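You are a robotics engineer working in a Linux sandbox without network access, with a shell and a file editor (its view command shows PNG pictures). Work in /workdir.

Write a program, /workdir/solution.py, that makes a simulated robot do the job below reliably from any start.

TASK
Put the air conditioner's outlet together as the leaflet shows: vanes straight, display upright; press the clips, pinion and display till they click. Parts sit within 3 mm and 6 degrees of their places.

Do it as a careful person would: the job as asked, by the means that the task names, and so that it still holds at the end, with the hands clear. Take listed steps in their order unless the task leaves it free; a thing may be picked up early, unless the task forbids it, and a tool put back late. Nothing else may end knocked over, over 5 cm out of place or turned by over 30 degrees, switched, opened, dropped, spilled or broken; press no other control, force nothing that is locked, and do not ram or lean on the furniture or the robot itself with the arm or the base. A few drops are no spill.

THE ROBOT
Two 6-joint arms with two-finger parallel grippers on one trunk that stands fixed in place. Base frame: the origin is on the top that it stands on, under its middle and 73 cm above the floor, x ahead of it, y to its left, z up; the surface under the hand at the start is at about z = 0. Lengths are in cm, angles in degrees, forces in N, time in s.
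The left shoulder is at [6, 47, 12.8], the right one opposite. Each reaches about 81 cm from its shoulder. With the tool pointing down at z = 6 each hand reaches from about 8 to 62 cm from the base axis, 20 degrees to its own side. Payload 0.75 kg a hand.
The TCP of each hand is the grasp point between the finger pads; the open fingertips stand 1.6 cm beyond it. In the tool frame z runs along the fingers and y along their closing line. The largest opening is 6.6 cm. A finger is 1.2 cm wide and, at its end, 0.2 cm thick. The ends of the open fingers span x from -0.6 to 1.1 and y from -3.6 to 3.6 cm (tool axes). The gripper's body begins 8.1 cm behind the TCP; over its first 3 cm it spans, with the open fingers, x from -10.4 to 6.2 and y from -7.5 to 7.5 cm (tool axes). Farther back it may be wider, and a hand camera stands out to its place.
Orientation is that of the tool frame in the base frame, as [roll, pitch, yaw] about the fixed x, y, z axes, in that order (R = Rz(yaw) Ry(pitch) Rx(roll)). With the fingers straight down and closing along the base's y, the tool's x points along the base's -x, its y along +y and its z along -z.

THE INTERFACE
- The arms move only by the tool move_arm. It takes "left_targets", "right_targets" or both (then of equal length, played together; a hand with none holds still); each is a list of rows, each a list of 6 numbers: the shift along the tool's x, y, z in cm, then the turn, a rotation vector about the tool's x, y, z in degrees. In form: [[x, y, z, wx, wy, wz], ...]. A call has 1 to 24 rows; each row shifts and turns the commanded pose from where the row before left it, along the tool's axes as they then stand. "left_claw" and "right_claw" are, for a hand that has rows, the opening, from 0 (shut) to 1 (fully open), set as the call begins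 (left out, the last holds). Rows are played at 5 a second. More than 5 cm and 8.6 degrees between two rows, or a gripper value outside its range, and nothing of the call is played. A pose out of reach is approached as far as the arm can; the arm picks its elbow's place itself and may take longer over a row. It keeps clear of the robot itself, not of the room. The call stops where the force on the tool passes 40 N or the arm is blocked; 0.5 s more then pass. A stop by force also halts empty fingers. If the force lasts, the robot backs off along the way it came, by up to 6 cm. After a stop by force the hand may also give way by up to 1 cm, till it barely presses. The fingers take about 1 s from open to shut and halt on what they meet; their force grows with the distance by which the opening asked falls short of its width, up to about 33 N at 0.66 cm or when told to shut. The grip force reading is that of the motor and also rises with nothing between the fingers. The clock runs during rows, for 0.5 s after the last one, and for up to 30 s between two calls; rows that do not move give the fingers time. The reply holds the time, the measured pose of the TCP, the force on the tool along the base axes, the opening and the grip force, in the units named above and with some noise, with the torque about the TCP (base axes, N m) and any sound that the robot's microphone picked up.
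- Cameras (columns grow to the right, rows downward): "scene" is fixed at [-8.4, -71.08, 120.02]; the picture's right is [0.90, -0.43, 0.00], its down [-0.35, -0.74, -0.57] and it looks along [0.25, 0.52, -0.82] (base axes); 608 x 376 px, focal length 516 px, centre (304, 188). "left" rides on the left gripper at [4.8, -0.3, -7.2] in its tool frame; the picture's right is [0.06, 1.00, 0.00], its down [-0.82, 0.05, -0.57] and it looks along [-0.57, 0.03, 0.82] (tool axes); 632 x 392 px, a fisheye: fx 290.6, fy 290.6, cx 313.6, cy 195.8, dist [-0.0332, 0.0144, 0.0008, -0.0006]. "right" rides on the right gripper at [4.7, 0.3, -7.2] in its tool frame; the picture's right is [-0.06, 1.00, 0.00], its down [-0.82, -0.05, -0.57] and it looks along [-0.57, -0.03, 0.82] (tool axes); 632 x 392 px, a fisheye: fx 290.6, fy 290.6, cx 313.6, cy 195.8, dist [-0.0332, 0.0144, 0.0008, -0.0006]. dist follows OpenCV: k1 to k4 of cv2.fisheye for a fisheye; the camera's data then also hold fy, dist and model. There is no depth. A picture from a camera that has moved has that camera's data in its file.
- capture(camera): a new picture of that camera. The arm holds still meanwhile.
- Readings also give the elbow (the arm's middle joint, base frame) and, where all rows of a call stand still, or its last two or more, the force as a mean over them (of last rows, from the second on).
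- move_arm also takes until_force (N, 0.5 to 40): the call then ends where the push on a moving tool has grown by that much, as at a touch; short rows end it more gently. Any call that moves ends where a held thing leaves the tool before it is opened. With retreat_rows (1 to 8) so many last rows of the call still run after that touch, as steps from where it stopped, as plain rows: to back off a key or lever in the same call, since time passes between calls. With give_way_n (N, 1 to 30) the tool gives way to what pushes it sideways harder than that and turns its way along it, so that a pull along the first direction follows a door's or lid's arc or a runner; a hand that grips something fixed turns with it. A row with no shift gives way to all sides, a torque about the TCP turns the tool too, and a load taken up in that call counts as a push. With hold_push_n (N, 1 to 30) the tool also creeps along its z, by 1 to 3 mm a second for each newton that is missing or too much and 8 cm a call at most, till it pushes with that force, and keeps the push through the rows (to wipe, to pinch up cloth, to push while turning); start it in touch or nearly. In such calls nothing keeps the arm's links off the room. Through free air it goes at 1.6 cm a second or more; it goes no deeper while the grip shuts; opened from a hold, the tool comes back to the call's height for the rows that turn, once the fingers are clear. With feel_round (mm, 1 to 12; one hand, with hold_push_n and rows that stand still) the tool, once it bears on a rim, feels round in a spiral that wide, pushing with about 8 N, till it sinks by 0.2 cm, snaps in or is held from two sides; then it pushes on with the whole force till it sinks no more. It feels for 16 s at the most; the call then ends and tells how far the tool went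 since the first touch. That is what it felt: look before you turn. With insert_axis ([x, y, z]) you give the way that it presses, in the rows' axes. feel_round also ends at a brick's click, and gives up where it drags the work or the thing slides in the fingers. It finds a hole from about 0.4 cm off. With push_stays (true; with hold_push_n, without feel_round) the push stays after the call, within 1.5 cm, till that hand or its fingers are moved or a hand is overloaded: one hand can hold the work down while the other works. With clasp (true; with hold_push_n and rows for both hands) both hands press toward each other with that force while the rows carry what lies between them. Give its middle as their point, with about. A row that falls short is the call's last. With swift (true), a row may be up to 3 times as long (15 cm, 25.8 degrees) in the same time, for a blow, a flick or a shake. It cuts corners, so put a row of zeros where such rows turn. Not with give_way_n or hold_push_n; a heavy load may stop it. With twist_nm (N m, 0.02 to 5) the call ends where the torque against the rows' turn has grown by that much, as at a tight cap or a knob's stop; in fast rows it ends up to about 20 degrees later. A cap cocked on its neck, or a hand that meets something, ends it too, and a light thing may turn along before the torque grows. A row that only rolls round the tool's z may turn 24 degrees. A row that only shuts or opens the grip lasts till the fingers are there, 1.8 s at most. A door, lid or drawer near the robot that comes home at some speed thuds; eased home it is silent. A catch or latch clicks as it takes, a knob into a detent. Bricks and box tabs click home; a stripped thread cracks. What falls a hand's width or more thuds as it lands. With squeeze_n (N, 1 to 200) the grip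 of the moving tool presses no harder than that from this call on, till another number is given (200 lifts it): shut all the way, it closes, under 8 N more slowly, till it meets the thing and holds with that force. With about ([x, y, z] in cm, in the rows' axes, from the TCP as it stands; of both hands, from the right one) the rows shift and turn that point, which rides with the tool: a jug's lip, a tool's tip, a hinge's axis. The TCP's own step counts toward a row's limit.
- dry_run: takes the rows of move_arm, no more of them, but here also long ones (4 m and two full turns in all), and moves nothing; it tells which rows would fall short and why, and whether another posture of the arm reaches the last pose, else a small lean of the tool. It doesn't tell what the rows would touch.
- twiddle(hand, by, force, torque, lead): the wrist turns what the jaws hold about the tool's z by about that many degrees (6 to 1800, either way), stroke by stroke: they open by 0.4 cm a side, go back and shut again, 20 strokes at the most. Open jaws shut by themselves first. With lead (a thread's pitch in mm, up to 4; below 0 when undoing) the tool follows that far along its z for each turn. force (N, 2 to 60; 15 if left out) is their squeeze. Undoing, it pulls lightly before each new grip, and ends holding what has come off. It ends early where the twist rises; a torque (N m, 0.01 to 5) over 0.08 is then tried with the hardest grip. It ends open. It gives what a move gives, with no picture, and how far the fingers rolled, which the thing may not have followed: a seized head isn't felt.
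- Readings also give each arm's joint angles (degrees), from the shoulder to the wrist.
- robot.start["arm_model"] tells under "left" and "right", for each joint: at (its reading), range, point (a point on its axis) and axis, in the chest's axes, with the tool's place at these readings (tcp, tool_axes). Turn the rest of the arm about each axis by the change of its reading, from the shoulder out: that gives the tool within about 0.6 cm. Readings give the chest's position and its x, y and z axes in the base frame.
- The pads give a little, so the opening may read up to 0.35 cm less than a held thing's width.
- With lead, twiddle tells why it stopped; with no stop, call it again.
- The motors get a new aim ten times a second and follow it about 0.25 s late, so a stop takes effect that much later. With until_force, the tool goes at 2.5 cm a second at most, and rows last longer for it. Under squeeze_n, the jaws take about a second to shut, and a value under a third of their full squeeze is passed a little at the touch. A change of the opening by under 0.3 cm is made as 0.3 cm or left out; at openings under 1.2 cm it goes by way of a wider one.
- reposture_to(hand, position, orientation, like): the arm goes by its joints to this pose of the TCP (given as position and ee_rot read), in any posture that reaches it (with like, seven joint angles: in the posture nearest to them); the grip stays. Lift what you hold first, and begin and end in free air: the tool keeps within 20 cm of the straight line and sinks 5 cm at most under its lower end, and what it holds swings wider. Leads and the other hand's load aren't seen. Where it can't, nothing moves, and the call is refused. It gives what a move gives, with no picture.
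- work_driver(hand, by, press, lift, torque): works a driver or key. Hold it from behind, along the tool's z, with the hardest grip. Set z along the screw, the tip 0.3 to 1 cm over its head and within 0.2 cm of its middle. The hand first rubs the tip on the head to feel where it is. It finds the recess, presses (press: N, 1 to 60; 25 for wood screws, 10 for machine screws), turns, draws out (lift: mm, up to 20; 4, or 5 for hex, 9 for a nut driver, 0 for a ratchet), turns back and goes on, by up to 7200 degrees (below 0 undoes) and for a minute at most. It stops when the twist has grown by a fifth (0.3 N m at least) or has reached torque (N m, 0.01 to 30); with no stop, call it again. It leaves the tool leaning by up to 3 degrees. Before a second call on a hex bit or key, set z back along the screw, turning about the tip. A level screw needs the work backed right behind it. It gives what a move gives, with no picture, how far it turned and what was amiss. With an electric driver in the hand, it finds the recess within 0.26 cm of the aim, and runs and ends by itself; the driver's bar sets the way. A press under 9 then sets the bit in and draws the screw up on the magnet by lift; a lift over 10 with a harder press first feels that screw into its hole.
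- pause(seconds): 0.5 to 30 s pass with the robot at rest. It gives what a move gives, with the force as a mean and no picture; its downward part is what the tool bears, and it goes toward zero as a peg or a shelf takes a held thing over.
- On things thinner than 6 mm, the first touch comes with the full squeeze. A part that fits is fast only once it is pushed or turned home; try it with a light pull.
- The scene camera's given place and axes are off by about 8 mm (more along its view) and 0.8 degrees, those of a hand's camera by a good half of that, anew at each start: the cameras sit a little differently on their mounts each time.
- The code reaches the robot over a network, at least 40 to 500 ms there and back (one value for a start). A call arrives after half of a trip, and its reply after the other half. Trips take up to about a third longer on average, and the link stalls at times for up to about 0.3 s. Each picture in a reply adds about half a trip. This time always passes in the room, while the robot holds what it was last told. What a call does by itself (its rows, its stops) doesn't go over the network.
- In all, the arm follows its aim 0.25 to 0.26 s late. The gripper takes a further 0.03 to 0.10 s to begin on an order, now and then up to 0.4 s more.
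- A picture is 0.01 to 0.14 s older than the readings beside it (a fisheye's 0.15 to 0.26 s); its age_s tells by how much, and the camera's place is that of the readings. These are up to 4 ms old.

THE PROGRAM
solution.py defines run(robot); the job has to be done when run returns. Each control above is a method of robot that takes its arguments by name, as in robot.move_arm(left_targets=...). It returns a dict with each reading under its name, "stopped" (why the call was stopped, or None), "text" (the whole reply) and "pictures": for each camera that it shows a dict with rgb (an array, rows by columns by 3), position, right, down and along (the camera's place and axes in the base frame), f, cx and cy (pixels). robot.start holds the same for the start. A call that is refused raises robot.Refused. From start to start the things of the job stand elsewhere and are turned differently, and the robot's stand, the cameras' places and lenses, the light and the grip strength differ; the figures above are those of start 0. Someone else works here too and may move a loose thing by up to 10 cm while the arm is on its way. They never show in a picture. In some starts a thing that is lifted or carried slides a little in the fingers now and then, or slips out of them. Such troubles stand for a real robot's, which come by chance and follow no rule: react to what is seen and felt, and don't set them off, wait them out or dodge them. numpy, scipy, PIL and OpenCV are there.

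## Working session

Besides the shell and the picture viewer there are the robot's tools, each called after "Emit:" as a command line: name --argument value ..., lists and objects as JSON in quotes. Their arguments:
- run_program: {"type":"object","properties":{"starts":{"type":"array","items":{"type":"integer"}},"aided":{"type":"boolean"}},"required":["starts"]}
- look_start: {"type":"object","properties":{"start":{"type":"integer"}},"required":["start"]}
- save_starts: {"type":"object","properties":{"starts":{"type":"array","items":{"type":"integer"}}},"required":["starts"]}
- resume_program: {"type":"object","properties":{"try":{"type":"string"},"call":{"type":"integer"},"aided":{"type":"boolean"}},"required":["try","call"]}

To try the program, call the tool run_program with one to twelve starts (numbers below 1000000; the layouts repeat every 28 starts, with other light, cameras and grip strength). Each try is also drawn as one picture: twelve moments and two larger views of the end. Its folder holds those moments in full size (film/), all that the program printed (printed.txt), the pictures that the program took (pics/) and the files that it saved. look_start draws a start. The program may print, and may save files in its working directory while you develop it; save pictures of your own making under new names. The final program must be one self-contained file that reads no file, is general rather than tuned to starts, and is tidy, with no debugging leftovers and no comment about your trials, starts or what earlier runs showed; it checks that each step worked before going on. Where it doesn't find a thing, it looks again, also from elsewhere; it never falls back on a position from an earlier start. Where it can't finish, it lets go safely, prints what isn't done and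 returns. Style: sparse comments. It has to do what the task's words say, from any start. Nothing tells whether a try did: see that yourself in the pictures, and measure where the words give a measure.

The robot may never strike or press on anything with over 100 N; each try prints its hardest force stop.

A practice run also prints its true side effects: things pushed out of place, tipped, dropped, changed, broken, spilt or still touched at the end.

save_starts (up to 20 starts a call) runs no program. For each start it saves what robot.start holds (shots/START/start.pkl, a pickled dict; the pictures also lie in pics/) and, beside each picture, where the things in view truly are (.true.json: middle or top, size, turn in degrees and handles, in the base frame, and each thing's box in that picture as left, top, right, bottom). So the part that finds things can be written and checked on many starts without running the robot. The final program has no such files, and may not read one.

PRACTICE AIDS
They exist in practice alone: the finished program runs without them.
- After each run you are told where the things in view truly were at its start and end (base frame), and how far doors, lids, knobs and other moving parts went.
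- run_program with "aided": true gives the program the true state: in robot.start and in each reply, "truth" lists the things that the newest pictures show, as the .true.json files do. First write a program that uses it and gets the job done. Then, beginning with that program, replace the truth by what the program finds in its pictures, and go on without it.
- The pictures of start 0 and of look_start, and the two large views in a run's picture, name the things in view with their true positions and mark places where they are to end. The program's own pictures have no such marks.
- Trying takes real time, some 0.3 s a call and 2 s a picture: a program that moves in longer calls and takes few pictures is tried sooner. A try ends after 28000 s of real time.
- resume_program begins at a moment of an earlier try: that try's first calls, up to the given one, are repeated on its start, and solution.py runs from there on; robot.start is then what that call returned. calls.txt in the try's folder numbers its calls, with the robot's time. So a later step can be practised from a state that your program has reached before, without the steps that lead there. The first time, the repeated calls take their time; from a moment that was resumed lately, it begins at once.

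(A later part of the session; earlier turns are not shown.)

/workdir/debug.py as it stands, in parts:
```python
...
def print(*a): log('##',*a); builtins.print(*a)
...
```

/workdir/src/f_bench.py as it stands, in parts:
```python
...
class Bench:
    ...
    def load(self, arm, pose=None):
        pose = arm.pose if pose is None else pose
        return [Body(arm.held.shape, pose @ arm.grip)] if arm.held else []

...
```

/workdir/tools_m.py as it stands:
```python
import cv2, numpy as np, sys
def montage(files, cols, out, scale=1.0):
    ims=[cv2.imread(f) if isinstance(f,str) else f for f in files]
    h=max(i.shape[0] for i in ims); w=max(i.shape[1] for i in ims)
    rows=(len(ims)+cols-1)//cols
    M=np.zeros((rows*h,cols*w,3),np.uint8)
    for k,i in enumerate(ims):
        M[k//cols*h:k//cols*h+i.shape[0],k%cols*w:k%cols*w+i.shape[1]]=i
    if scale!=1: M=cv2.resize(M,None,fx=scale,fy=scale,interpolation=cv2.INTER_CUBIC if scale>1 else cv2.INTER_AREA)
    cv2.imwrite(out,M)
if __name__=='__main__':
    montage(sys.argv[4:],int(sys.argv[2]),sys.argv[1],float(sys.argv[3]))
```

```bash
cd /workdir && cat src/g_scout.py src/h_plan.py
```

```text
# ---------------------------------------------------------------- knowing where things are

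class Scout(Bench):
    def finder(self, arm, view, but=None):
        return Finder(view, np.median(arm.tints, 0), self.housing, self.things(but)[1:])

    def nearer(self, point):
        return min(self.arms, key=lambda arm: norm(point[:2] - arm.shoulder[:2]))

    def tour(self, origin, swerve=0):
        """Looks over the table, outward from `origin`; yields each arm and view."""
        x, y = GRID[..., 0], GRID[..., 1]
        unseen = (x > -2) & (y < 44)
        while True:
            clear = np.min([b.distance(GRID.reshape(-1, 3) + .1 * Z) for b in (*self.fixtures[:3], self.leaflet)], 0)
            unseen &= clear.reshape(x.shape) > .5
            gain = cv2.blur(unseen.astype(np.float32), (45, 45)) * unseen
            if gain.max() < .06:
                return
            point = GRID.reshape(-1, 3)[(gain / (25 + norm(GRID - origin, axis=-1)) ** 2).argmax()]
            unseen &= norm(GRID - point, axis=-1) > 5
            arm = self.nearer(point)
            try:
                self.overlook(arm, point, 28, arm.bearing(point) + swerve, 5)
            except Trouble:
                continue
            view = self.look(arm)
            rays = GRID.reshape(-1, 3) - view.eye
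            plain = (cast(view.eye, unit(rays), view.covers + self.fixtures[:3])[1] < 0) & (norm(rays, axis=1) < 38)
            plain = plain.reshape(x.shape) & view.inside(view.project(GRID), 6)
            unseen &= cv2.erode(plain.astype(np.uint8), np.ones((7, 7), np.uint8)) == 0
            yield arm, view

    def survey(self):
        """Finds the leaflet, the rests, the tray and every part."""
        views = list(self.tour(np.array([25, -70, 0])))
        flap, = (p for p in self.parts if p.kind is FLAPS)
        self.leaflet.pose = move(100, 0, 0)
        finders = [self.finder(*v) for v in views]
        self.assign(flap, [s for f in finders for s in f.search(FLAP, FLAPS.usual, FLAPS.prop, most=2)])
        paper = overhead([self.finder(*v) for v in views], (170, 162, 150), 0)
        paper = np.where(GRID[..., 0] > self.housing.middle[0] + 8, np.minimum(3 * paper + 1.5, 1), 0)
        if flap.pose is not None:
            paper[flap.distance(GRID.reshape(-1, 3) + flap.middle * Z).reshape(paper.shape) < 1] = -1
            self.fixtures.append(Body(FLAP_REST, move(*flap.pose[:2, 3], 0) @ turn(Z, heading(flap.pose[:3, 0]))))
        self.leaflet.pose = rectangle(paper, (12, 20.7), range(-20, 21)) @ move(-12.2, 0, 0)
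        finders = [self.finder(*v) for v in views]
        rest = max((s for f in finders for s in f.search(BAR_REST, VANES.usual, most=2)), default=None)
        if rest and rest.merit > .5:
            self.fixtures.append(Body(BAR_REST, rest.pose))
        self.find_tray(rectangle(overhead(finders, WOOD, .8), (8.15, 8.58), range(-90, 90, 3)))
        finders = [self.finder(*v) for v in views]
        for kind in (DISPLAYS, MOTORS, PINIONS, CLIPS, BARS):
            sightings = [s for f in finders for s in f.search(kind.shape, kind.usual, kind.prop)]
            for part in self.parts:
                if part.kind is kind:
                    self.assign(part, sightings)

    def find_tray(self, guess):
        vanes = [p for p in self.parts if p.kind is VANES]
        arm = self.nearer(guess[:3, 3])
        for swerve in (0, 50, -50):
            self.overlook(arm, guess[:3, 3], 30, arm.bearing(guess[:3, 3]) + swerve)
            finder = self.finder(arm, self.look(arm))
            middle = rectangle(overhead([finder], WOOD, .8), (8.15, 8.58), range(-90, 90, 3))
            best = max(finder.check(FULL_TRAY, T @ turn(Z, a) @ move(-TRAY.centre[0], 0, 0), shift=.5)
                       for a in (0, 90, 180, 270) for T in (guess, middle))
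            if best.merit > .45:
                self.tray = Body(TRAY, best.pose)
                self.fixtures.append(self.tray)
                for part, peg in zip(vanes, TRAY_PEGS):
                    part.pose = best.pose @ peg
                return
            guess = middle
        raise Trouble('the tray of vanes was not found')

    def stock(self):
        pegs = np.array([(self.tray.pose @ peg)[:3, 3] for peg in TRAY_PEGS])
        return [p for p in self.things() if p.shape is VANE and norm(pegs - p.pose[:3, 3], axis=1).min() < 1]

    def follow_tray(self, view):
        group = [self.tray, *self.stock()]
        others = [b for b in self.things() if b not in group]
        D, support, _ = fit(view, group, self.tray.middle, spread(np.eye(4), [.5, .5, .15], [.7, .7, 2.5]), others, tries=2)
        if support > .55:
            for body in group:
                body.pose = D @ body.pose

    def assign(self, part, sightings):
        """Takes the best of the sightings for the part. Doubtful ones are looked at from close by."""
        tried = []
        for sighting in sorted(sightings, reverse=True):
            others = [p.middle for p in self.parts if p.kind is part.kind and p.pose is not None]
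            if sighting.merit < .3 or len(tried) > 3:
                break
            if any(norm((sighting.middle - p)[:2]) < .4 * part.shape.radius + .6 for p in others + tried):
                continue
            part.pose = sighting.pose
            if sighting.merit > (.9 if part.kind.prop or part.fallen else .68) or self.inspect(part):
                return True
            tried.append(sighting.middle)
            part.pose = None
        return False

    def inspect(self, part, swerve=0):
        """Looks at a part from close by; says whether it is there."""
        arm = self.nearer(part.middle)
        try:
            self.overlook(arm, part.middle, 16 + .6 * part.shape.radius, arm.bearing(part.middle) + swerve)
        except Trouble:
            return False
        return self.track(arm, self.look(arm), part, .5)

    def track(self, arm, view, part, shift=.3):
        """Finds the part again in a view, at or near where it was."""
        if part in self.stock():
            self.follow_tray(view)
        finder = self.finder(arm, view, part)
        prop = max(part.kind.prop, 5 * part.fallen)
        best = finder.check(part.shape, part.pose, prop, shift, part.handled)
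        if best.merit < .62:
            stances = part.shape.stances if part.handled else part.kind.usual
            best = max([best, *finder.search(part.shape, stances, prop, part.middle, 13 + part.shape.radius)])
        if best.merit > .5:
            part.pose = best.pose
        return best.merit > .5

    def seek(self, part, origin):
        """Searches the table for a part that is not where it should be."""
        part.pose, part.seat, part.fallen = None, None, True
        for swerve in (0, 70):
            for arm, view in self.tour(origin, swerve):
                finder = self.finder(arm, view)
                sightings = finder.search(part.shape, part.kind.usual, part.kind.prop)
                if self.assign(part, sightings + finder.search(part.shape, part.shape.stances, 8)):
                    return
        raise Trouble('a %s was not found' % part.kind.name)


# ---------------------------------------------------------------- planning the way from the table to the seat

class Relief:
    """The heights of some bodies over the table, each grown by a margin."""

    CELL, CORNER, SIZE = .2, np.array([-20, -75]), np.array([500, 750])

    def __init__(self, bodies, margin):
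        self.heights = np.full(self.SIZE, margin, np.float32)
        for body in bodies:
            for solid in body.shape.solids:
                corners = apply(body.pose, solid.corners)
                (i0, j0), (i1, j1) = self.cells(corners.min(0) - margin), self.cells(corners.max(0) + margin) + 1
                x, y = ((np.arange(a, b) + .5) * self.CELL + c for a, b, c in zip((i0, j0), (i1, j1), self.CORNER))
                n = solid.normals @ body.pose[:3, :3].T
                offsets = solid.offsets + n @ body.pose[:3, 3] + margin
                up = np.where(abs(n[:, 2]) < 1e-4, 1e-4, n[:, 2])
                z = (offsets - n[:, 0] * x[:, None, None] - n[:, 1] * y[:, None]) / up
                top, patch = z[..., up > 0].min(-1), self.heights[i0:i1, j0:j1]
                patch[:] = np.where(top > z[..., up < 0].max(-1), np.maximum(patch, top), patch)

    def cells(self, points):
        return np.clip(((points[..., :2] - self.CORNER) / self.CELL).astype(int), 0, self.SIZE - 1)

    def under(self, points):
        cells = self.cells(points)
        return self.heights[cells[..., 0], cells[..., 1]]

    def cleared(self, points):
        return (points[..., 2] > self.under(points)).all(-1)


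FINGER_PROBES = Shape(fingers_shape(.02).solids, .45).points
PALM_PROBES = Shape(PALM.solids, 1.2).points
Place = namedtuple('Place', 'pose guided cost')
Step = namedtuple('Step', 'arm grasp width place end final')


class Planner(Scout):
    def seat_pose(self, seat):
        pose = self.housing.pose @ move(seat.at)
        if seat.kind is PINIONS:
            motor = next((p for p in self.parts if p.kind is MOTORS and p.seat), None)
            pose[:2, 3] = apply(motor.pose, 2.5 * Z)[:2] if motor else pose[:2, 3]
        return pose

    def efforts(self, kind, pose, reliefs, spare, chosen=True):
        """What it costs each arm to hold a part at `pose` with each grasp, the fingers `spare` wider."""
        grasps, (tight, loose, wide) = kind.grasps, reliefs
        T = pose @ grasps.poses
        lean, askew = np.degrees(np.arccos(np.clip(-T[:, 2, 2], -1, 1))), np.degrees(np.arcsin(np.minimum(abs(T[:, 2, 1]), 1)))
        efforts = np.full((2, len(T)), np.inf)
        i = np.flatnonzero(np.isfinite(grasps.costs) & (lean < 68) & (askew < 28) & chosen)
        if len(i):
            efforts[:, i] = [arm.strain(T[i]) + grasps.costs[i] + (lean[i] / 30) ** 2 + askew[i] / 10 for arm in self.arms]
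            i = i[np.isfinite(efforts[:, i]).any(0)]
            turns, places = T[i, :3, :3].transpose(0, 2, 1), T[i, None, :3, 3]
            opening = np.minimum(grasps.widths[i] + spare, Arm.OPEN)[:, None, None]
            fingers = (FINGER_PROBES + opening / 2 * np.sign(FINGER_PROBES) * Y) @ turns + places
            palm = PALM_PROBES @ turns + places
            free = tight.cleared(fingers) & wide.cleared(palm)
            efforts[:, i] += np.where(free, 2.0 * ~loose.cleared(fingers + .4 * Z) + 1.0 * ~wide.cleared(palm - .7 * Z), np.inf)
        for arm, failed in self.mishaps:
            alike = (norm(T[:, :3, 3] - failed[:3, 3], axis=1) < 2.5) & ((T[:, :3, :3] * failed[:3, :3]).sum((1, 2)) > 2.9)
            efforts[self.arms.index(arm)] += 3 * alike
        return efforts

    def places(self, part, relief):
        """Where the part can be put down on its way."""
        found = []
        if part.kind is VANES:
            pegs = [self.tray.pose @ peg for peg in TRAY_PEGS] + [self.seat_pose(seat) for seat in VANE_SEATS]
            others = [p.pose[:3, 3] for p in self.things(part) if p.shape is VANE]
            found = [Place(T, True, 0) for T in pegs if all(norm(T[:3, 3] - p) > 2 for p in others)]
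        bare = (relief.under(GRID) < 1.5) & (GRID[..., 0] > 4) & (GRID[..., 0] < 50) & (abs(GRID[..., 1]) < 40)
        room = np.minimum(cv2.distanceTransform(bare.astype(np.uint8), cv2.DIST_L2, 5) / 2, 6)
        spots = {tuple(GRID.reshape(-1, 3)[(room - pull * norm(GRID - (x, y, 0), axis=-1)).argmax()])
                 for x, y, pull in ((12, 0, .6), (40, 0, .6), (13, -9, .4), (13, 9, .4), (30, -28, .3), (16, 24, .3))}
        stances, odds = part.shape.stances
        for stance, odd in zip(stances, odds):
            upright = stance[2, 2] > .95
            if upright or odd > .6 * odds.max() or stance[2, :3] @ part.pose[2, :3] > .95:
                for spot, yaw in product(spots, range(0, 360, 20)):
                    pose = move(spot) @ turn(Z, yaw) @ stance
                    if (relief.under(apply(pose, part.shape.points[::7])) < 1.5).all():
                        found.append(Place(pose, False, 8 * (part.kind is VANES and upright)))
        return found

    def plan(self, part, seat, aside=False):
        """The first step of the cheapest way to bring a part to its seat; with `aside`, one that leads elsewhere."""
        kind, grasps, others = part.kind, part.kind.grasps, self.things(part)
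        reliefs = [Relief(others, margin) for margin in (.12, .5, 1.0)]
        lean = np.degrees(np.arccos(np.clip(-grasps.poses[:, 2, 2], -1, 1)))
        places = [Place(self.seat_pose(seat) @ twin, True, 0) for twin in kind.twins]
        seats = len(places)
        puts = [self.efforts(kind, p.pose, reliefs, .5, grasps.fitting) + lean / 6 for p in places]
        first = self.efforts(kind, part.pose, reliefs, 1.0)
        takes, slips = [], {}
        if aside or (first + np.min(puts, 0)).min() > 8:
            places += [p for p in self.places(part, reliefs[2]) if not p.guided or
                       min(norm(p.pose[:3, 3] - T[:3, 3]) for T in (part.pose, places[0].pose)) > 1.5]
        for n, place in list(enumerate(places))[seats:]:
            takes.append(self.efforts(kind, place.pose, reliefs, 1.0))
            tips = np.arange(-kind.slop // 5, kind.slop // 5 + 1)
            put = np.array([np.roll(takes[-1].reshape(-1, len(PITCHES)), -k, 1).reshape(2, -1) + .3 * k * k for k in tips])
            slips[n] = tips[put.argmin(0)]
            puts.append(put.min(0) + place.cost + place.guided * np.where(grasps.fitting, lean / 6, 6))
        puts, left = np.array(puts), np.r_[np.zeros(seats), np.full(len(takes), np.inf)]
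        for _ in range(4 if takes else 0):
            left[seats:] = 7 + (np.array(takes) + (puts + left[:, None, None]).min(0)).min((1, 2))
        left[:seats] += 1e3 * aside
        total = first + puts + left[:, None, None]
        n, a, g = np.unravel_index(total.argmin(), total.shape)
        if total[n, a, g] > 500:
            raise Trouble('there is no way to take hold of the ' + kind.name)
        tipped = g if n < seats else g - g % len(PITCHES) + (g + slips[n][a, g]) % len(PITCHES)
        end = places[n].pose @ grasps.poses[tipped] @ inv(grasps.poses[g])
        return Step(self.arms[a], grasps.poses[g], grasps.widths[g], places[n], end, n < seats)
```

```bash
cd /workdir && cat src/i_hands.py src/j_job.py tmp/t6.py debug.py dev.py build.py
```

```text
# ---------------------------------------------------------------- picking up and putting down

class Handler(Planner):
    def hover(self, arm, T, part):
        """The pose over T from which the open fingers clear everything."""
        for rise in np.arange(2, 9, .5):
            above = move(rise * Z) @ T
            if self.room(arm, above, arm.OPEN) > .9 and lowest(hand(above, arm.OPEN)) > part.middle[2] + 1.5:
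                break
        return above

    def confirm(self, arm, part):
        """Looks for the part under the hand. Says whether it lies as was thought."""
        before = part.pose
        if not self.track(arm, self.look(arm), part):
            if not self.inspect(part, 40):
                self.seek(part, part.middle)
            return False
        part.pose = min((part.pose @ twin for twin in part.kind.twins), key=lambda T: norm(gap(before, T)[3:]))
        moved = gap(before, part.pose, apply(before, part.shape.centre))
        return norm(moved[:3]) < .8 and norm(moved[3:5]) < 6 and (abs(moved[5]) < 8 or part.kind is PINIONS)

    def pick(self, part, step):
        """Takes hold of a part and lifts it. Returns False if it turned out to lie otherwise than was thought."""
        arm = step.arm
        self.travel(arm, self.hover(arm, part.pose @ step.grasp, part))
        if arm.width < arm.OPEN - .3:
            arm.set_fingers(arm.OPEN)
        if not self.confirm(arm, part):
            return False
        goal, others = part.pose @ step.grasp, self.things(part)
        openings = [min(step.width + spare, arm.OPEN) for spare in (1.8, 1.4, 1.0, .8)]
        arm.set_fingers(next((w for w in openings if clearance(hand(goal, w), others) > .35), openings[-1]))
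        top = apply(part.pose, part.shape.corners)[:, 2].max()
        clear = move(max(top + .4 - lowest(hand(goal, arm.width)[:1]), .8) * Z) @ goal
        arm.play(arm.line(move(.7 * Z) @ clear, .7))
        arm.steer(clear, step=.35)
        if arm.steer(goal, step=.3, push=4) > .3:
            arm.rise(3)
            raise Trouble('the fingers could not get round the ' + part.kind.name)
        arm.relax()
        arm.set_fingers(0)
        part.seat, part.handled = None, True
        if abs(arm.width + .1 - step.width) > .15 + .2 * step.width:
            arm.set_fingers(max(openings[-2], arm.width + .6))
            arm.rise(3)
            raise Trouble('the fingers missed the ' + part.kind.name)
        arm.held, arm.grip = part, inv(arm.pose) @ part.pose
        arm.grip = move(-apply(arm.grip @ step.grasp, PAD)[1] * Y) @ arm.grip
        lifted = move(2.4 * Z) @ arm.pose
        if part.pose[2, 3] > .5 and part.kind is VANES:
            arm.rise(.3)
            arm.steer(lifted, step=.4)
        else:
            arm.rise(2.4)
        return True

    def feel_grip(self, arm):
        """Looks how the part sits in the fingers."""
        for loose in (1, 4):
            if arm.width < .06:
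                break
            view = self.look(arm)
            view.covers = hand(arm.pose, arm.width)[:1]
            cov = spread(arm.pose, np.multiply([.15, .05, .15], loose), np.multiply([1.5, 3, 1.5], loose))
            D, support, _ = fit(view, self.load(arm), apply(arm.pose, PAD), cov, self.things(), 2 * loose, (6, 4, 2.5))
            if support > .5:
                arm.grip = inv(arm.pose) @ D @ arm.pose @ arm.grip
                return
        raise Trouble('the %s has slipped' % arm.held.kind.name)

    def let_go(self, arm):
        part = arm.held
        arm.relax()
        part.pose, arm.held = arm.pose @ arm.grip, None
        arm.set_fingers(min(arm.width + 1.1, arm.OPEN))
        top = apply(part.pose, part.shape.corners)[:, 2].max()
        arm.rise(max(top + 2 - lowest(hand(arm.pose, arm.width)[:1]), 2))
        arm.set_fingers(arm.OPEN)

    def set_down(self, step):
        arm, part = step.arm, step.arm.held
        self.travel(arm, move(2.5 * Z) @ step.end @ inv(arm.grip))
        self.feel_grip(arm)
        goal = move(-lowest([Body(part.shape, step.end)]) * Z) @ step.end @ inv(arm.grip)
        arm.play(arm.line(move(1.2 * Z) @ goal, .5))
        arm.steer(move(.5 * Z) @ goal, step=.35)
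        arm.steer(move(-.4 * Z) @ goal, push=2.5)
        self.let_go(arm)
        part.pose = step.place.pose

    def insert(self, step):
        """Lowers the held part onto what guides it, down to the bottom."""
        arm, part, kind = step.arm, step.arm.held, step.arm.held.kind

        def over(height):
            return move(height * Z) @ step.end @ inv(arm.grip)

        self.travel(arm, over(kind.entry + 2.6))
        for attempt in range(4):
            self.feel_grip(arm)
            foot = apply(arm.grip, kind.entry * Z * 0)
            arm.play(arm.line(over(kind.entry + 1.4), .5))
            arm.steer(over(kind.entry + .8), foot, .3)
            self.feel_grip(arm)
            arm.steer(over(kind.entry + .15), foot, .15)
            left = arm.steer(over(kind.entry - .4), foot, .15, push=4)
            for turn_ in range(12):
                if left < .2:
                    break
                miss = gap(arm.pose, over(0), apply(arm.pose, foot))
                arm.shift([*(miss[:2] + apply(turn(Z, 100 * turn_), X)[:2] * (.04 + .012 * turn_)), (arm.push - 4) / 27, 0, 0, .7 * miss[5]], apply(arm.pose, foot))
                left = arm.steer(over(kind.entry - .4), foot, .15, push=4)
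            if left < .2 and arm.steer(over(-.15), foot, .25, .3, push=4) < .4:
                break
            if kind.clicks:
                break
            arm.rise(2.2)
        else:
            raise Trouble('the %s would not go in' % kind.name)
        if kind.clicks:
            self.press(arm)
        self.let_go(arm)

    def press(self, arm):
        heard = arm.clicks
        for _ in range(14):
            if arm.clicks > heard or arm.force[2] > 34 or arm.shift([0, 0, -.15, 0, 0, 0], arm.pose[:3, 3]):
                break
        return arm.clicks > heard


# ---------------------------------------------------------------- the job

class Fitter(Handler):
    def error(self, part, seat):
        """How far (cm) and by how much (degrees) a part is off its seat."""
        ends = [self.seat_pose(seat) @ twin for twin in part.kind.twins]
        v = min((gap(end, part.pose, apply(end, part.shape.centre)) for end in ends), key=lambda v: norm(v[3:]))
        return norm(v[:3]), norm(v[3:5] if part.kind is PINIONS else v[3:])

    def choose(self, seat):
        free = [p for p in self.parts if p.kind is seat.kind and p.seat is None]
        place = self.seat_pose(seat)[:3, 3]
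        part = min(free, key=lambda p: 1e3 if p.pose is None else norm(p.middle - place) - 20 * p.middle[2] * (p.kind is BARS))
        if part.pose is None:
            self.seek(part, place)
        return part

    def advance(self, part, seat, aside=False):
        """Takes the part one step toward its seat. Says whether it got to where it was meant to go."""
        step = self.plan(part, seat, aside)
        try:
            if not self.pick(part, step):
                return False
            self.feel_grip(step.arm)
            if step.place.guided:
                self.insert(step)
            else:
                self.set_down(step)
        except Trouble as trouble:
            print(trouble)
            self.mishaps.append((step.arm, step.arm.pose))
            if step.arm.held:
                raise
            return False
        self.confirm(step.arm, part)
        return aside or step.final

    def mount(self, seat):
        part = self.choose(seat)
        for _ in range(10):
            if self.advance(part, seat):
                off, turned = self.error(part, seat)
                if off < .25 and turned < 5:
                    part.seat = seat
                    return
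        raise Trouble('the %s is not in its place' % seat.name)

    def clear_housing(self):
        for part in self.things():
            if part in self.parts and (abs(apply(inv(self.housing.pose), part.middle)[:2]) < (7, 21)).all():
                seat = next(seat for seat in SEATS if seat.kind is part.kind)
                for _ in range(6):
                    if self.advance(part, seat, True):
                        break

    def prepare(self):
        for arm in self.arms:
            self.calibrate(arm)
        self.settle_frame()
        self.survey()
        self.clear_housing()
def run(robot):
    b=Fitter(robot); b.prepare()
    for i in (10,11,12,13,14,15):
        try: b.mount(SEATS[i]); print('done',SEATS[i].name,DBG['calls'])
        except Trouble as t:
            print(t)
            for arm in b.arms:
                if arm.held: b.let_go(arm)
    for arm in b.arms: b.park(arm)
import pickle,time,traceback,os,sys,builtins
np.set_printoptions(suppress=True,precision=2,linewidth=200)
NAMES={id(globals()[n]):n for n in 'HOUSING VANE BAR FLAP CLIP MOTOR PINION DISPLAY FULL_TRAY BAR_REST TRAY'.split()}
DBG=dict(n=-1,calls=0,views=[],bench=None,log=open('log.txt','w'),t=0,steps=[])
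def log(*a): DBG['log'].write(' '.join(str(x) for x in a)+'\n'); DBG['log'].flush()
def print(*a): log('##',*a); builtins.print(*a)
def lean_of(T): return round(float(np.degrees(np.arctan2(-T[2, 0], -T[2, 2])))), round(float(np.degrees(np.arcsin(np.clip(abs(T[2, 1]), 0, 1)))))
def _cap(self,f=Arm.capture):
    v=f(self); DBG['n']+=1; DBG['calls']+=1; v.number=DBG['n']; v.side=self.side; v.width=self.width; v.fits=[]
    DBG['views'].append(dict(n=v.number,call=DBG['calls'],side=v.side,width=v.width,view=v,fits=v.fits,tag='',pic=dict(rgb=cv2.imencode('.jpg',v.rgb,[1,97,cv2.IMWRITE_JPEG_SAMPLING_FACTOR,cv2.IMWRITE_JPEG_SAMPLING_FACTOR_444])[1],f=v.focal[0],fy=v.focal[1],cx=v.centre[0],cy=v.centre[1],dist=v.dist,model='fisheye')))
    for l in DBG['views'][:-1]: _close(l)
    return v
def _close(l):
    if 'view' in l:
        v=l.pop('view'); l['pose']=v.pose; l['tool']=v.pose@inv(getattr(DBG['bench'],v.side).mount); b=DBG['bench']
        l['parts']=[p.pose for p in b.parts]
Arm.capture=_cap
def _init(self,robot,f=Bench.__init__): DBG['bench']=self; f(self,robot)
Bench.__init__=_init
def fit(view,bodies,about,cov,*a,f=fit,**k):
    r=f(view,bodies,about,cov,*a,**k); n=NAMES.get(id(bodies[0].shape),'F')
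    view.fits.append((n,inv(view.pose)@r[0]@bodies[0].pose,r[1])); return r
def _look(self,arm,f=Bench.look):
    before=arm.predict(arm.q); v=f(self,arm)
    if v.fits:
        n,T,s=v.fits[0]; p=apply(arm.pose,PAD)
        log('[%d %s c%d H %.2f d%s]'%(v.number,arm.side[0],DBG['calls'],s,10*gap(before,arm.pose,p)[:3]))
    else: log('[%d %s c%d]'%(v.number,arm.side[0],DBG['calls']))
    return v
Bench.look=_look
def _read(self,reply,f=Arm.read):
    f(self,reply); DBG['calls']+=1; DBG['t']=reply.get('clock',0)
    DBG.setdefault('reads',[]).append((self.side,self.q,getattr(self,'aim',self.q),self.force,self.moment,self.pose,DBG['calls']))
    if DBG['calls']==130: log(list(reply.keys()))
    t=reply.get('text','') if reply is not self.robot.start else ''
    extra=[l for l in t.split('\n') if l and not l.startswith(('left','right','chest','clock'))]
    if reply.get('stopped') or (extra and extra!=DBG.get('extra')): log('   REPLY',self.side,reply.get('stopped'),extra)
    DBG['extra']=extra
Arm.read=_read
def _check(self,shape,pose,*a,f=Finder.check,**k):
    s=f(self,shape,pose,*a,**k)
    if DBG.get('checks'): log('     check',NAMES.get(id(shape)),'%.2f sup %.2f shown %.2f'%(s.merit,self.view.fits[-1][2],s.shown),gap(pose,s.pose,s.middle),s.middle)
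    return s
Finder.check=_check
def _track(self,arm,view,part,shift=.3,f=Scout.track):
    DBG['checks']=True; r=f(self,arm,view,part,shift); DBG['checks']=False; return r
Scout.track=_track
def _grip(self,arm,f=Handler.feel_grip):
    g=arm.grip
    try: f(self,arm)
    finally: log('     grip %.2f'%DBG['views'][-1]['fits'][-1][2] if DBG['views'][-1]['fits'] else 'nofit',gap(g,arm.grip,PAD),'w %.2f'%arm.width)
Handler.feel_grip=_grip
def _shift(self,v,about,free=False,f=Arm.shift):
    p=apply(inv(self.pose),about); r=f(self,v,about,free); v=np.array(v,float); T=DBG.get('goal'); m=None
    if T is not None:
        m=gap(T,self.pose,apply(T,p)); R=turn(Z,self.bearing(about))[:3,:3]; m[:3]=m[:3]@R*10; v[:3]=v[:3]@R*10
        DBG['steps'].append((DBG.get('steer'),self.side,v,m,self.force,self.push))
        log('        cmd %5.1f %5.1f %5.1f | off %5.1f %5.1f %5.1f  %5.1f %5.1f %5.1f | F %5.1f %5.1f %5.1f b %.1f push %.1f'%(*v[:3],*m,*(self.force@R),self.burden,self.push))
    return r
Arm.shift=_shift
def _steer(self,T,point=PAD,step=.2,gain=.7,push=None,f=Arm.steer):
    DBG['goal']=T; DBG['steer']=DBG.get('steer',0)+1; m=gap(T,self.pose,apply(T,point)); m[:3]=m[:3]@turn(Z,self.bearing(T[:3,3]))[:3,:3]*10
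    log('      steer step',step,'push',push,'from',m.round(1)); return f(self,T,point,step,gain,push)
Arm.steer=_steer
def _plan(self,part,seat,aside=False,f=Planner.plan):
    s=f(self,part,seat,aside)
    log('PLAN %s t%.0f c%d %s from %s lean %s w %.2f -> %s lean %s slop %.0f up %.0f %s'%(seat.name,DBG['t'],DBG['calls'],s.arm.side,part.middle.round(1),lean_of(part.pose@s.grasp),s.width,s.end[:3,3].round(1),lean_of(s.end@s.grasp),norm(gap(s.end,s.place.pose)[3:]),angle(s.place.pose[:3,2],Z),'SEAT' if s.final else 'peg' if s.place.guided else ''))
    return s
Planner.plan=_plan
def _err(self,part,seat,f=Fitter.error):
    r=f(self,part,seat); e=min((gap(self.seat_pose(seat)@t,part.pose) for t in part.kind.twins),key=lambda v:norm(v[3:])); log('ERROR',seat.name,'%.2f %.1f'%r,e); return r
Fitter.error=_err
def _fing(self,opening,*a,f=Arm.set_fingers):
    z=self.pose; f(self,opening,*a); log('     fingers %.2f -> %.2f f %.0f moved'%(opening,self.width,self.reply[self.side+'_gripper_force']),(10*gap(z,self.pose)[:3]).round(1))
Arm.set_fingers=_fing
for _c,_n in ((Handler,'let_go'),(Handler,'insert'),(Handler,'set_down'),(Handler,'press'),(Scout,'seek'),(Scout,'inspect'),(Arm,'rise')):
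    def _w(self,*a,f=getattr(_c,_n),n=_n,**k): log('   >',n); return f(self,*a,**k)
    setattr(_c,_n,_w)
def dump():
    b=DBG['bench']
    for l in DBG['views']: _close(l)
    pickle.dump(dict(H=b.housing.pose,views=DBG['views'],steps=DBG['steps'],reads=DBG['reads'],tints={a.side:np.median(a.tints,0) for a in b.arms if a.tints},parts=[(p.kind.name,p.pose) for p in b.parts],fixtures=[(NAMES.get(id(f.shape)),f.pose) for f in b.fixtures],leaflet=b.leaflet.pose),open('log.pkl','wb'))
    print('cpu %.0f calls %d pics %d clock %.0f'%(time.process_time(),DBG['calls'],len(DBG['views']),DBG['t']))
def run(robot,f=run):
    try: f(robot)
    except Exception: log(traceback.format_exc()); print(traceback.format_exc()[-250:])
    finally: dump()
import glob,pickle,sys,json,os,time
sys.path.insert(0,"/workdir")
for _f in sorted(glob.glob('/workdir/src/[a-y]_*.py')): exec(compile(open(_f).read(),_f,'exec'))
from tools_m import montage
np.set_printoptions(suppress=True,precision=2,linewidth=170)
def draw(view,bodies,others=(),box_=None,s=2,g=.7,label='',col=True):
    im=(255*(view.rgb[:,:,::-1]/255.)**g).astype(np.uint8)
    x0,y0,x1,y1=box_ or (0,0,im.shape[1],im.shape[0])
    im=cv2.copyMakeBorder(im,200,200,200,200,0)[y0+200:y1+200,x0+200:x1+200]
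    im=cv2.resize(im,None,fx=s,fy=s,interpolation=cv2.INTER_CUBIC)
    if bodies:
        o=Outline(view,bodies,others,limit=9999)
        if len(o):
            off,q=o.candidates(2); ok=((q>.25)&(abs(off)<1.2)).any(1)
            for p,k in zip(o.pixels,ok):
                u=((p-(x0,y0)+.5)*s-.5).round().astype(int)
                if 0<=u[0]<im.shape[1]-1 and 0<=u[1]<im.shape[0]-1: im[u[1]:u[1]+1+(s>2.5),u[0]:u[0]+1+(s>2.5)]=(0,255,0) if k else (0,0,255)
    cv2.putText(im,str(label),(4,16),0,.55,(0,255,255),2)
    return im
def around(view,P,r):
    u=view.project(P).round().astype(int); u=np.clip(u,0,view.size); return (u[0]-r,u[1]-r,u[0]+r,u[1]+r)
def reading(r,h):
    T=move(r[h+'_position']); T[:3,:3]=Rotation.from_euler('xyz',r[h+'_ee_rot'],degrees=True).as_matrix(); return T
def bundle(make,par,free,items,rounds=(4,3,2.5,2.5),sig=.15,verbose=True,spacing=.12):
    """items: dicts view, poses (list), others, cov (prior on each item's common motion), about. Refines par & poses."""
    par=dict(par); p0=np.array([par[k] for k in free]); n=len(free)
    for it in items: it.setdefault('v',np.zeros(6))
    for span in rounds:
        S=Shape(make(par),spacing); dP=[]
        for k in free:
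            q=dict(par); q[k]+=1e-3; dP.append((Shape(make(q),spacing,S.counts).points-S.points)/1e-3)
        dP=np.array(dP); data=[]
        for it in items:
            bs=[Body(S,T) for T in it['poses']]; o=Outline(it['view'],bs,it.get('others',()))
            if len(o)<20: data.append(None); continue
            J=o.sensitivity(it['about']); Rs=np.array([T[:3,:3] for T in it['poses']])[o.owner]
            Jp=np.einsum('ni,nij,knj->nk',J[:,:3],Rs,dP[:,o.index]); data.append((o,o.candidates(span),J,Jp))
        x=np.zeros(n+6*len(items)); cur=np.array([par[k] for k in free])
        for sg in np.linspace(span*.6,span*.3,5):
            H=np.zeros((len(x),len(x))); b=np.zeros(len(x)); H[:n,:n]=np.eye(n)/sig**2; b[:n]=-(cur+x[:n]-p0)/sig**2
            for i,(it,d) in enumerate(zip(items,data)):
                sl=np.r_[n+6*i:n+6*i+6]; pr=np.linalg.inv(it['cov']); H[np.ix_(sl,sl)]+=pr; b[sl]-=pr@(it['v']+x[sl])
                if d is None: continue
                o,f,J,Jp=d; idx=np.r_[:n,sl]; A=np.hstack([Jp,J]); m,w=o.match(f,A@x[idx],sg); w=w*.4
                H[np.ix_(idx,idx)]+=(A.T*w)@A; b[idx]+=A.T@(w*m)
            x+=np.linalg.solve(H,b)
        for k,d in zip(free,x): par[k]+=d
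        for i,it in enumerate(items):
            v=x[n+6*i:n+6*i+6]; D=nudge(v,it['about']); it['poses']=[D@T for T in it['poses']]; it['v']=it['v']+v
    sd=np.sqrt(np.diag(np.linalg.inv(H)))[:n]
    S=Shape(make(par),spacing)
    if verbose:
        print(' '.join('%s=%.3f(%d)'%(k,par[k],1000*e) for k,e in zip(free,sd)))
        print('support',np.array([Outline(it['view'],[Body(S,T) for T in it['poses']],it.get('others',())).support() for it in items]))
    return par,S
def bundle2(make,par,free,groups,rounds=(4,3,2.5,2.5),sig=.15,spacing=.12):
    """groups: dict(views=[(view,arg)], pose, cov, about); make(par,arg) -> solids."""
    par=dict(par); p0=np.array([par[k] for k in free]); n=len(free)
    for g in groups: g.setdefault('v',np.zeros(6))
    for span in rounds:
        cache={}; data=[]
        for i,g in enumerate(groups):
            for v,arg in g['views']:
                if arg not in cache:
                    S=Shape(make(par,arg),spacing); cache[arg]=S,np.array([(Shape(make({**par,k:par[k]+1e-3},arg),spacing,S.counts).points-S.points)/1e-3 for k in free])
                S,dP=cache[arg]; o=Outline(v,[Body(S,g['pose'])],g.get('others',()))
                if 'keep' in g:
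                    k=g['keep'](S.points[o.index])
                    for a in ('points','normals','pixels','contrast','strength','owner','index','weight'): setattr(o,a,getattr(o,a)[k])
                if len(o)<20: continue
                J=o.sensitivity(g['about']); data.append((i,o,o.candidates(span),np.hstack([np.einsum('ni,ij,knj->nk',J[:,:3],g['pose'][:3,:3],dP[:,o.index]),J])))
        x=np.zeros(n+6*len(groups)); cur=np.array([par[k] for k in free])
        for sg in np.linspace(span*.6,span*.3,5):
            H=np.zeros((len(x),len(x))); b=np.zeros(len(x)); H[:n,:n]=np.eye(n)/sig**2; b[:n]=-(cur+x[:n]-p0)/sig**2
            for i,g in enumerate(groups):
                sl=np.r_[n+6*i:n+6*i+6]; pr=np.linalg.inv(g['cov']); H[np.ix_(sl,sl)]+=pr; b[sl]-=pr@(g['v']+x[sl])
            for i,o,f,A in data:
                idx=np.r_[:n,n+6*i:n+6*i+6]; m,w=o.match(f,A@x[idx],sg); w=w*.4
                H[np.ix_(idx,idx)]+=(A.T*w)@A; b[idx]+=A.T@(w*m)
            x+=np.linalg.solve(H,b)
        for k,d in zip(free,x): par[k]+=d
        for i,g in enumerate(groups):
            v=x[n+6*i:n+6*i+6]; g['pose']=nudge(v,g['about'])@g['pose']; g['v']=g['v']+v
    sd=np.sqrt(np.diag(np.linalg.inv(H)))[:n]
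    print(' '.join('%s=%.3f(%d)'%(k,par[k],1000*e) for k,e in zip(free,sd)))
    print('support',np.array([o.support() for i,o,f,A in data]))
    return par
def load_views(run):
    d=pickle.load(open(f'/workdir/runs/{run}/log.pkl','rb')); out=[]
    for l in d['views']:
        if run<'017' and 0: l['pose']=move(0,0,.3)@l['pose']; l['tool']=move(0,0,.3)@l['tool']
        v=View(dict(l['pic'],rgb=cv2.imdecode(l['pic']['rgb'],1)),l['pose']); v.covers=hand(l['tool'],l['width'])[:1]; v.side=l['side']; v.tool=l['tool']; v.tag=l['tag']; out.append(v)
    return d['H'],out
def truth(start):
    out={}
    for c in ('scene','left','right'):
        for t in json.load(open(f'/workdir/shots/{start%28}/pics/000_{c}.true.json'))['things']: out[t['name'],tuple(t['centre'])]=t
    return list(out.values())
def tri(*obs):
    A=np.zeros((3,3)); b=np.zeros(3)
    for v,p in obs:
        d=v.rays(np.array(p,float)); M=np.eye(3)-np.outer(d,d); A+=M; b+=M@v.eye
    return np.linalg.solve(A,b)
def scene(start):
    return View(pickle.load(open(f'/workdir/shots/{start}/start.pkl','rb'))['pictures']['scene'])
def plot(series,w=460,h=300,title=''):
    im=np.full((h,w,3),255,np.uint8); al=np.concatenate([np.ravel(s) for s in series]); lo,hi=al.min(),al.max()+1e-9
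    step=10**np.floor(np.log10(hi-lo)-.3)
    for t in np.arange(np.ceil(lo/step),hi/step)*step:
        y=int(h-10-(t-lo)/(hi-lo)*(h-30)); cv2.line(im,(0,y),(w,y),(225,225,225)); cv2.putText(im,'%g'%round(t,4),(0,y),0,.35,(90,90,90))
    for s,c in zip(series,[(0,0,0),(0,0,220),(220,0,0),(0,150,0),(200,0,200),(0,150,200)]):
        p=np.c_[np.linspace(35,w-5,len(s)),h-10-(np.array(s)-lo)/(hi-lo)*(h-30)].astype(int); cv2.polylines(im,[p],False,c,1,cv2.LINE_AA)
        for u in p: cv2.circle(im,tuple(u),2,c,-1)
    cv2.putText(im,title,(60,14),0,.5,(0,0,0)); return im
SH=dict(HOUSING=HOUSING,VANE=VANE,BAR=BAR,FLAP=FLAP,CLIP=CLIP,MOTOR=MOTOR,PINION=PINION,DISPLAY=DISPLAY,FULL_TRAY=FULL_TRAY,BAR_REST=BAR_REST,TRAY=TRAY)
def getview(d,n):
    l=d['views'][n]; v=View(dict(l['pic'],rgb=cv2.imdecode(l['pic']['rgb'],1)),l['pose']); v.covers=hand(l['tool'],l['width'])[:1]; v.side=l['side']; v.tool=l['tool']; v.fits=l['fits']; return v
def loadrun(run): return pickle.load(open(f'/workdir/runs/{run}/log.pkl','rb'))
def show(run,ns,r=90,s=2.5,cols=4,k=None,full=False,out='tmp/m.png'):
    d=loadrun(run); ims=[]
    for n in ns:
        v=getview(d,n); fs=[f for f in v.fits if f[0] not in('HOUSING','F','TRAY')]
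        f=(fs[k] if k is not None else max(fs,key=lambda f:f[2])) if fs else None
        b=[Body(SH[f[0]],v.pose@f[1])] if f else []
        ims.append(draw(v,b,v.covers,None if full or not b else around(v,b[0].middle,r),s=s,label='%d %s'%(n,'%s %.2f'%(f[0],f[2]) if f else '')))
    montage(ims,cols,out)
class Fake:
    def __init__(s,st): s.start=pickle.load(open(f'/workdir/shots/{st%28}/start.pkl','rb'))
    def dry_run(s,**k): return dict(text='')
def bench(run,n=None):
    """The state of a run at its picture n (or at its end)."""
    d=loadrun(run); b=Fitter(Fake(int(run.split('start')[1]))); b.housing=Body(HOUSING,d['H']); b.leaflet.pose=d['leaflet']
    for p,T in zip(b.parts,[T for _,T in d['parts']] if n is None else d['views'][n]['parts']): p.pose=T
    b.fixtures+=[Body(SH.get(k,FLAP_REST),T) for k,T in d['fixtures'][3:]]; b.tray=next((f for f in b.fixtures if f.shape is TRAY),None)
    for a in b.arms:
        a.tints=[d['tints'][a.side]]
        l=[l for l in d['views'][:None if n is None else n+1] if l['side']==a.side][-1]; a.q=a.solve(l['tool']); a.pose=a.predict(a.q); a.width=l['width']; a.mount=inv(l['tool'])@l['pose']
    return b,d
import glob,sys
src=''.join(open(f).read() for f in sorted(glob.glob('/workdir/src/[a-y]_*.py')))
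for extra in sys.argv[1:]: src+='\n\n'+open(extra).read()
open('/workdir/solution.py','w').write(src)
```

View /workdir/start0/pics/000_scene.png

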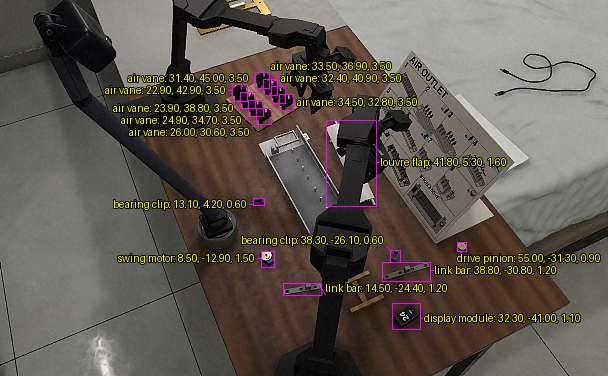

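```bash
cd /workdir && ls runs | tail -20; ls tmp | head -80; git add -A src debug.py dev.py build.py >/dev/null 2>&1; git commit -qm "wip" ; python3 - <<'E'
import json
for t in json.load(open('/workdir/shots/0/pics/000_scene.true.json'))['things']: print({k:v for k,v in t.items() if k!='box'})
E
```

```text
013_start0
014_start0
015_start0
016_start1
016_start10
016_start13
016_start16
016_start21
016_start27
016_start7
016_start9
017_start0
017_start21
017_start9
018_start0
019_start0
019_start21
019_start9
020_start0
020_start21
cache.py
cal.py
cal2.py
cal3.py
col.py
d1.pkl
d2.pkl
det.py
det2.py
eval.py
fit_f.py
fit_h.py
fit_h2.py
fit_p.py
fit_r.py
fit_v.py
fric.py
h.pkl
h2.pkl
m.png
m2.png
o.txt
plan_test.py
plot2.py
plotj.py
q.py
s0.txt
s1.txt
stats.py
t1.py
t2.py
t3.py
t4.py
t5.py
t6.py
tri.py
v.pkl
vc.py
zb.py
{'name': 'air vane', 'centre': [22.9, 42.9, 3.5], 'size': [1.3, 5.2, 5.5], 'yaw': -76.0, 'tilt': 0, 'foot_top_z': [0.8, 6.3]}
{'name': 'air vane', 'centre': [23.9, 38.8, 3.5], 'size': [1.3, 5.2, 5.5], 'yaw': -76.0, 'tilt': 0, 'foot_top_z': [0.8, 6.3]}
{'name': 'air vane', 'centre': [24.9, 34.7, 3.5], 'size': [1.3, 5.2, 5.5], 'yaw': -76.0, 'tilt': 0, 'foot_top_z': [0.8, 6.3]}
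{'name': 'air vane', 'centre': [26.0, 30.6, 3.5], 'size': [1.3, 5.2, 5.5], 'yaw': -76.0, 'tilt': 0, 'foot_top_z': [0.8, 6.3]}
{'name': 'air vane', 'centre': [31.4, 45.0, 3.5], 'size': [1.3, 5.2, 5.5], 'yaw': -76.0, 'tilt': 0, 'foot_top_z': [0.8, 6.3]}
{'name': 'air vane', 'centre': [32.4, 40.9, 3.5], 'size': [1.3, 5.2, 5.5], 'yaw': -76.0, 'tilt': 0, 'foot_top_z': [0.8, 6.3]}
{'name': 'air vane', 'centre': [33.5, 36.9, 3.5], 'size': [1.3, 5.2, 5.5], 'yaw': -76.0, 'tilt': 0, 'foot_top_z': [0.8, 6.3]}
{'name': 'air vane', 'centre': [34.5, 32.8, 3.5], 'size': [1.3, 5.2, 5.5], 'yaw': -76.0, 'tilt': 0, 'foot_top_z': [0.8, 6.3]}
{'name': 'link bar', 'centre': [14.5, -24.4, 1.2], 'size': [12.4, 1.3, 2.4], 'yaw': -15.0, 'tilt': 0, 'foot_top_z': [0.0, 2.4]}
{'name': 'link bar', 'centre': [38.8, -30.8, 1.2], 'size': [12.4, 1.3, 2.4], 'yaw': -8.0, 'tilt': 0, 'foot_top_z': [0.0, 2.4]}
{'name': 'louvre flap', 'centre': [41.8, 5.3, 1.6], 'size': [32.0, 4.5, 1.0], 'yaw': -98.0, 'tilt': 0, 'foot_top_z': [1.1, 2.1]}
{'name': 'swing motor', 'centre': [8.5, -12.9, 1.5], 'size': [2.8, 3.6, 2.9], 'yaw': 8.0, 'tilt': 0, 'foot_top_z': [0.0, 2.9]}
{'name': 'bearing clip', 'centre': [38.3, -26.1, 0.6], 'size': [1.2, 2.7, 1.5], 'yaw': -58.0, 'tilt': 90, 'foot_top_z': [0.0, 1.2]}
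{'name': 'bearing clip', 'centre': [13.1, 4.2, 0.6], 'size': [1.2, 2.7, 1.5], 'yaw': 68.0, 'tilt': 90, 'foot_top_z': [0.0, 1.2]}
{'name': 'drive pinion', 'centre': [55.0, -31.3, 0.9], 'size': [2.2, 2.2, 1.7], 'yaw': -172.0, 'tilt': 0, 'foot_top_z': [0.0, 1.7]}
{'name': 'display module', 'centre': [32.3, -41.0, 1.1], 'size': [3.2, 5.6, 2.2], 'yaw': 98.0, 'tilt': 0, 'foot_top_z': [0.0, 2.2]}bash: git: command not found
```

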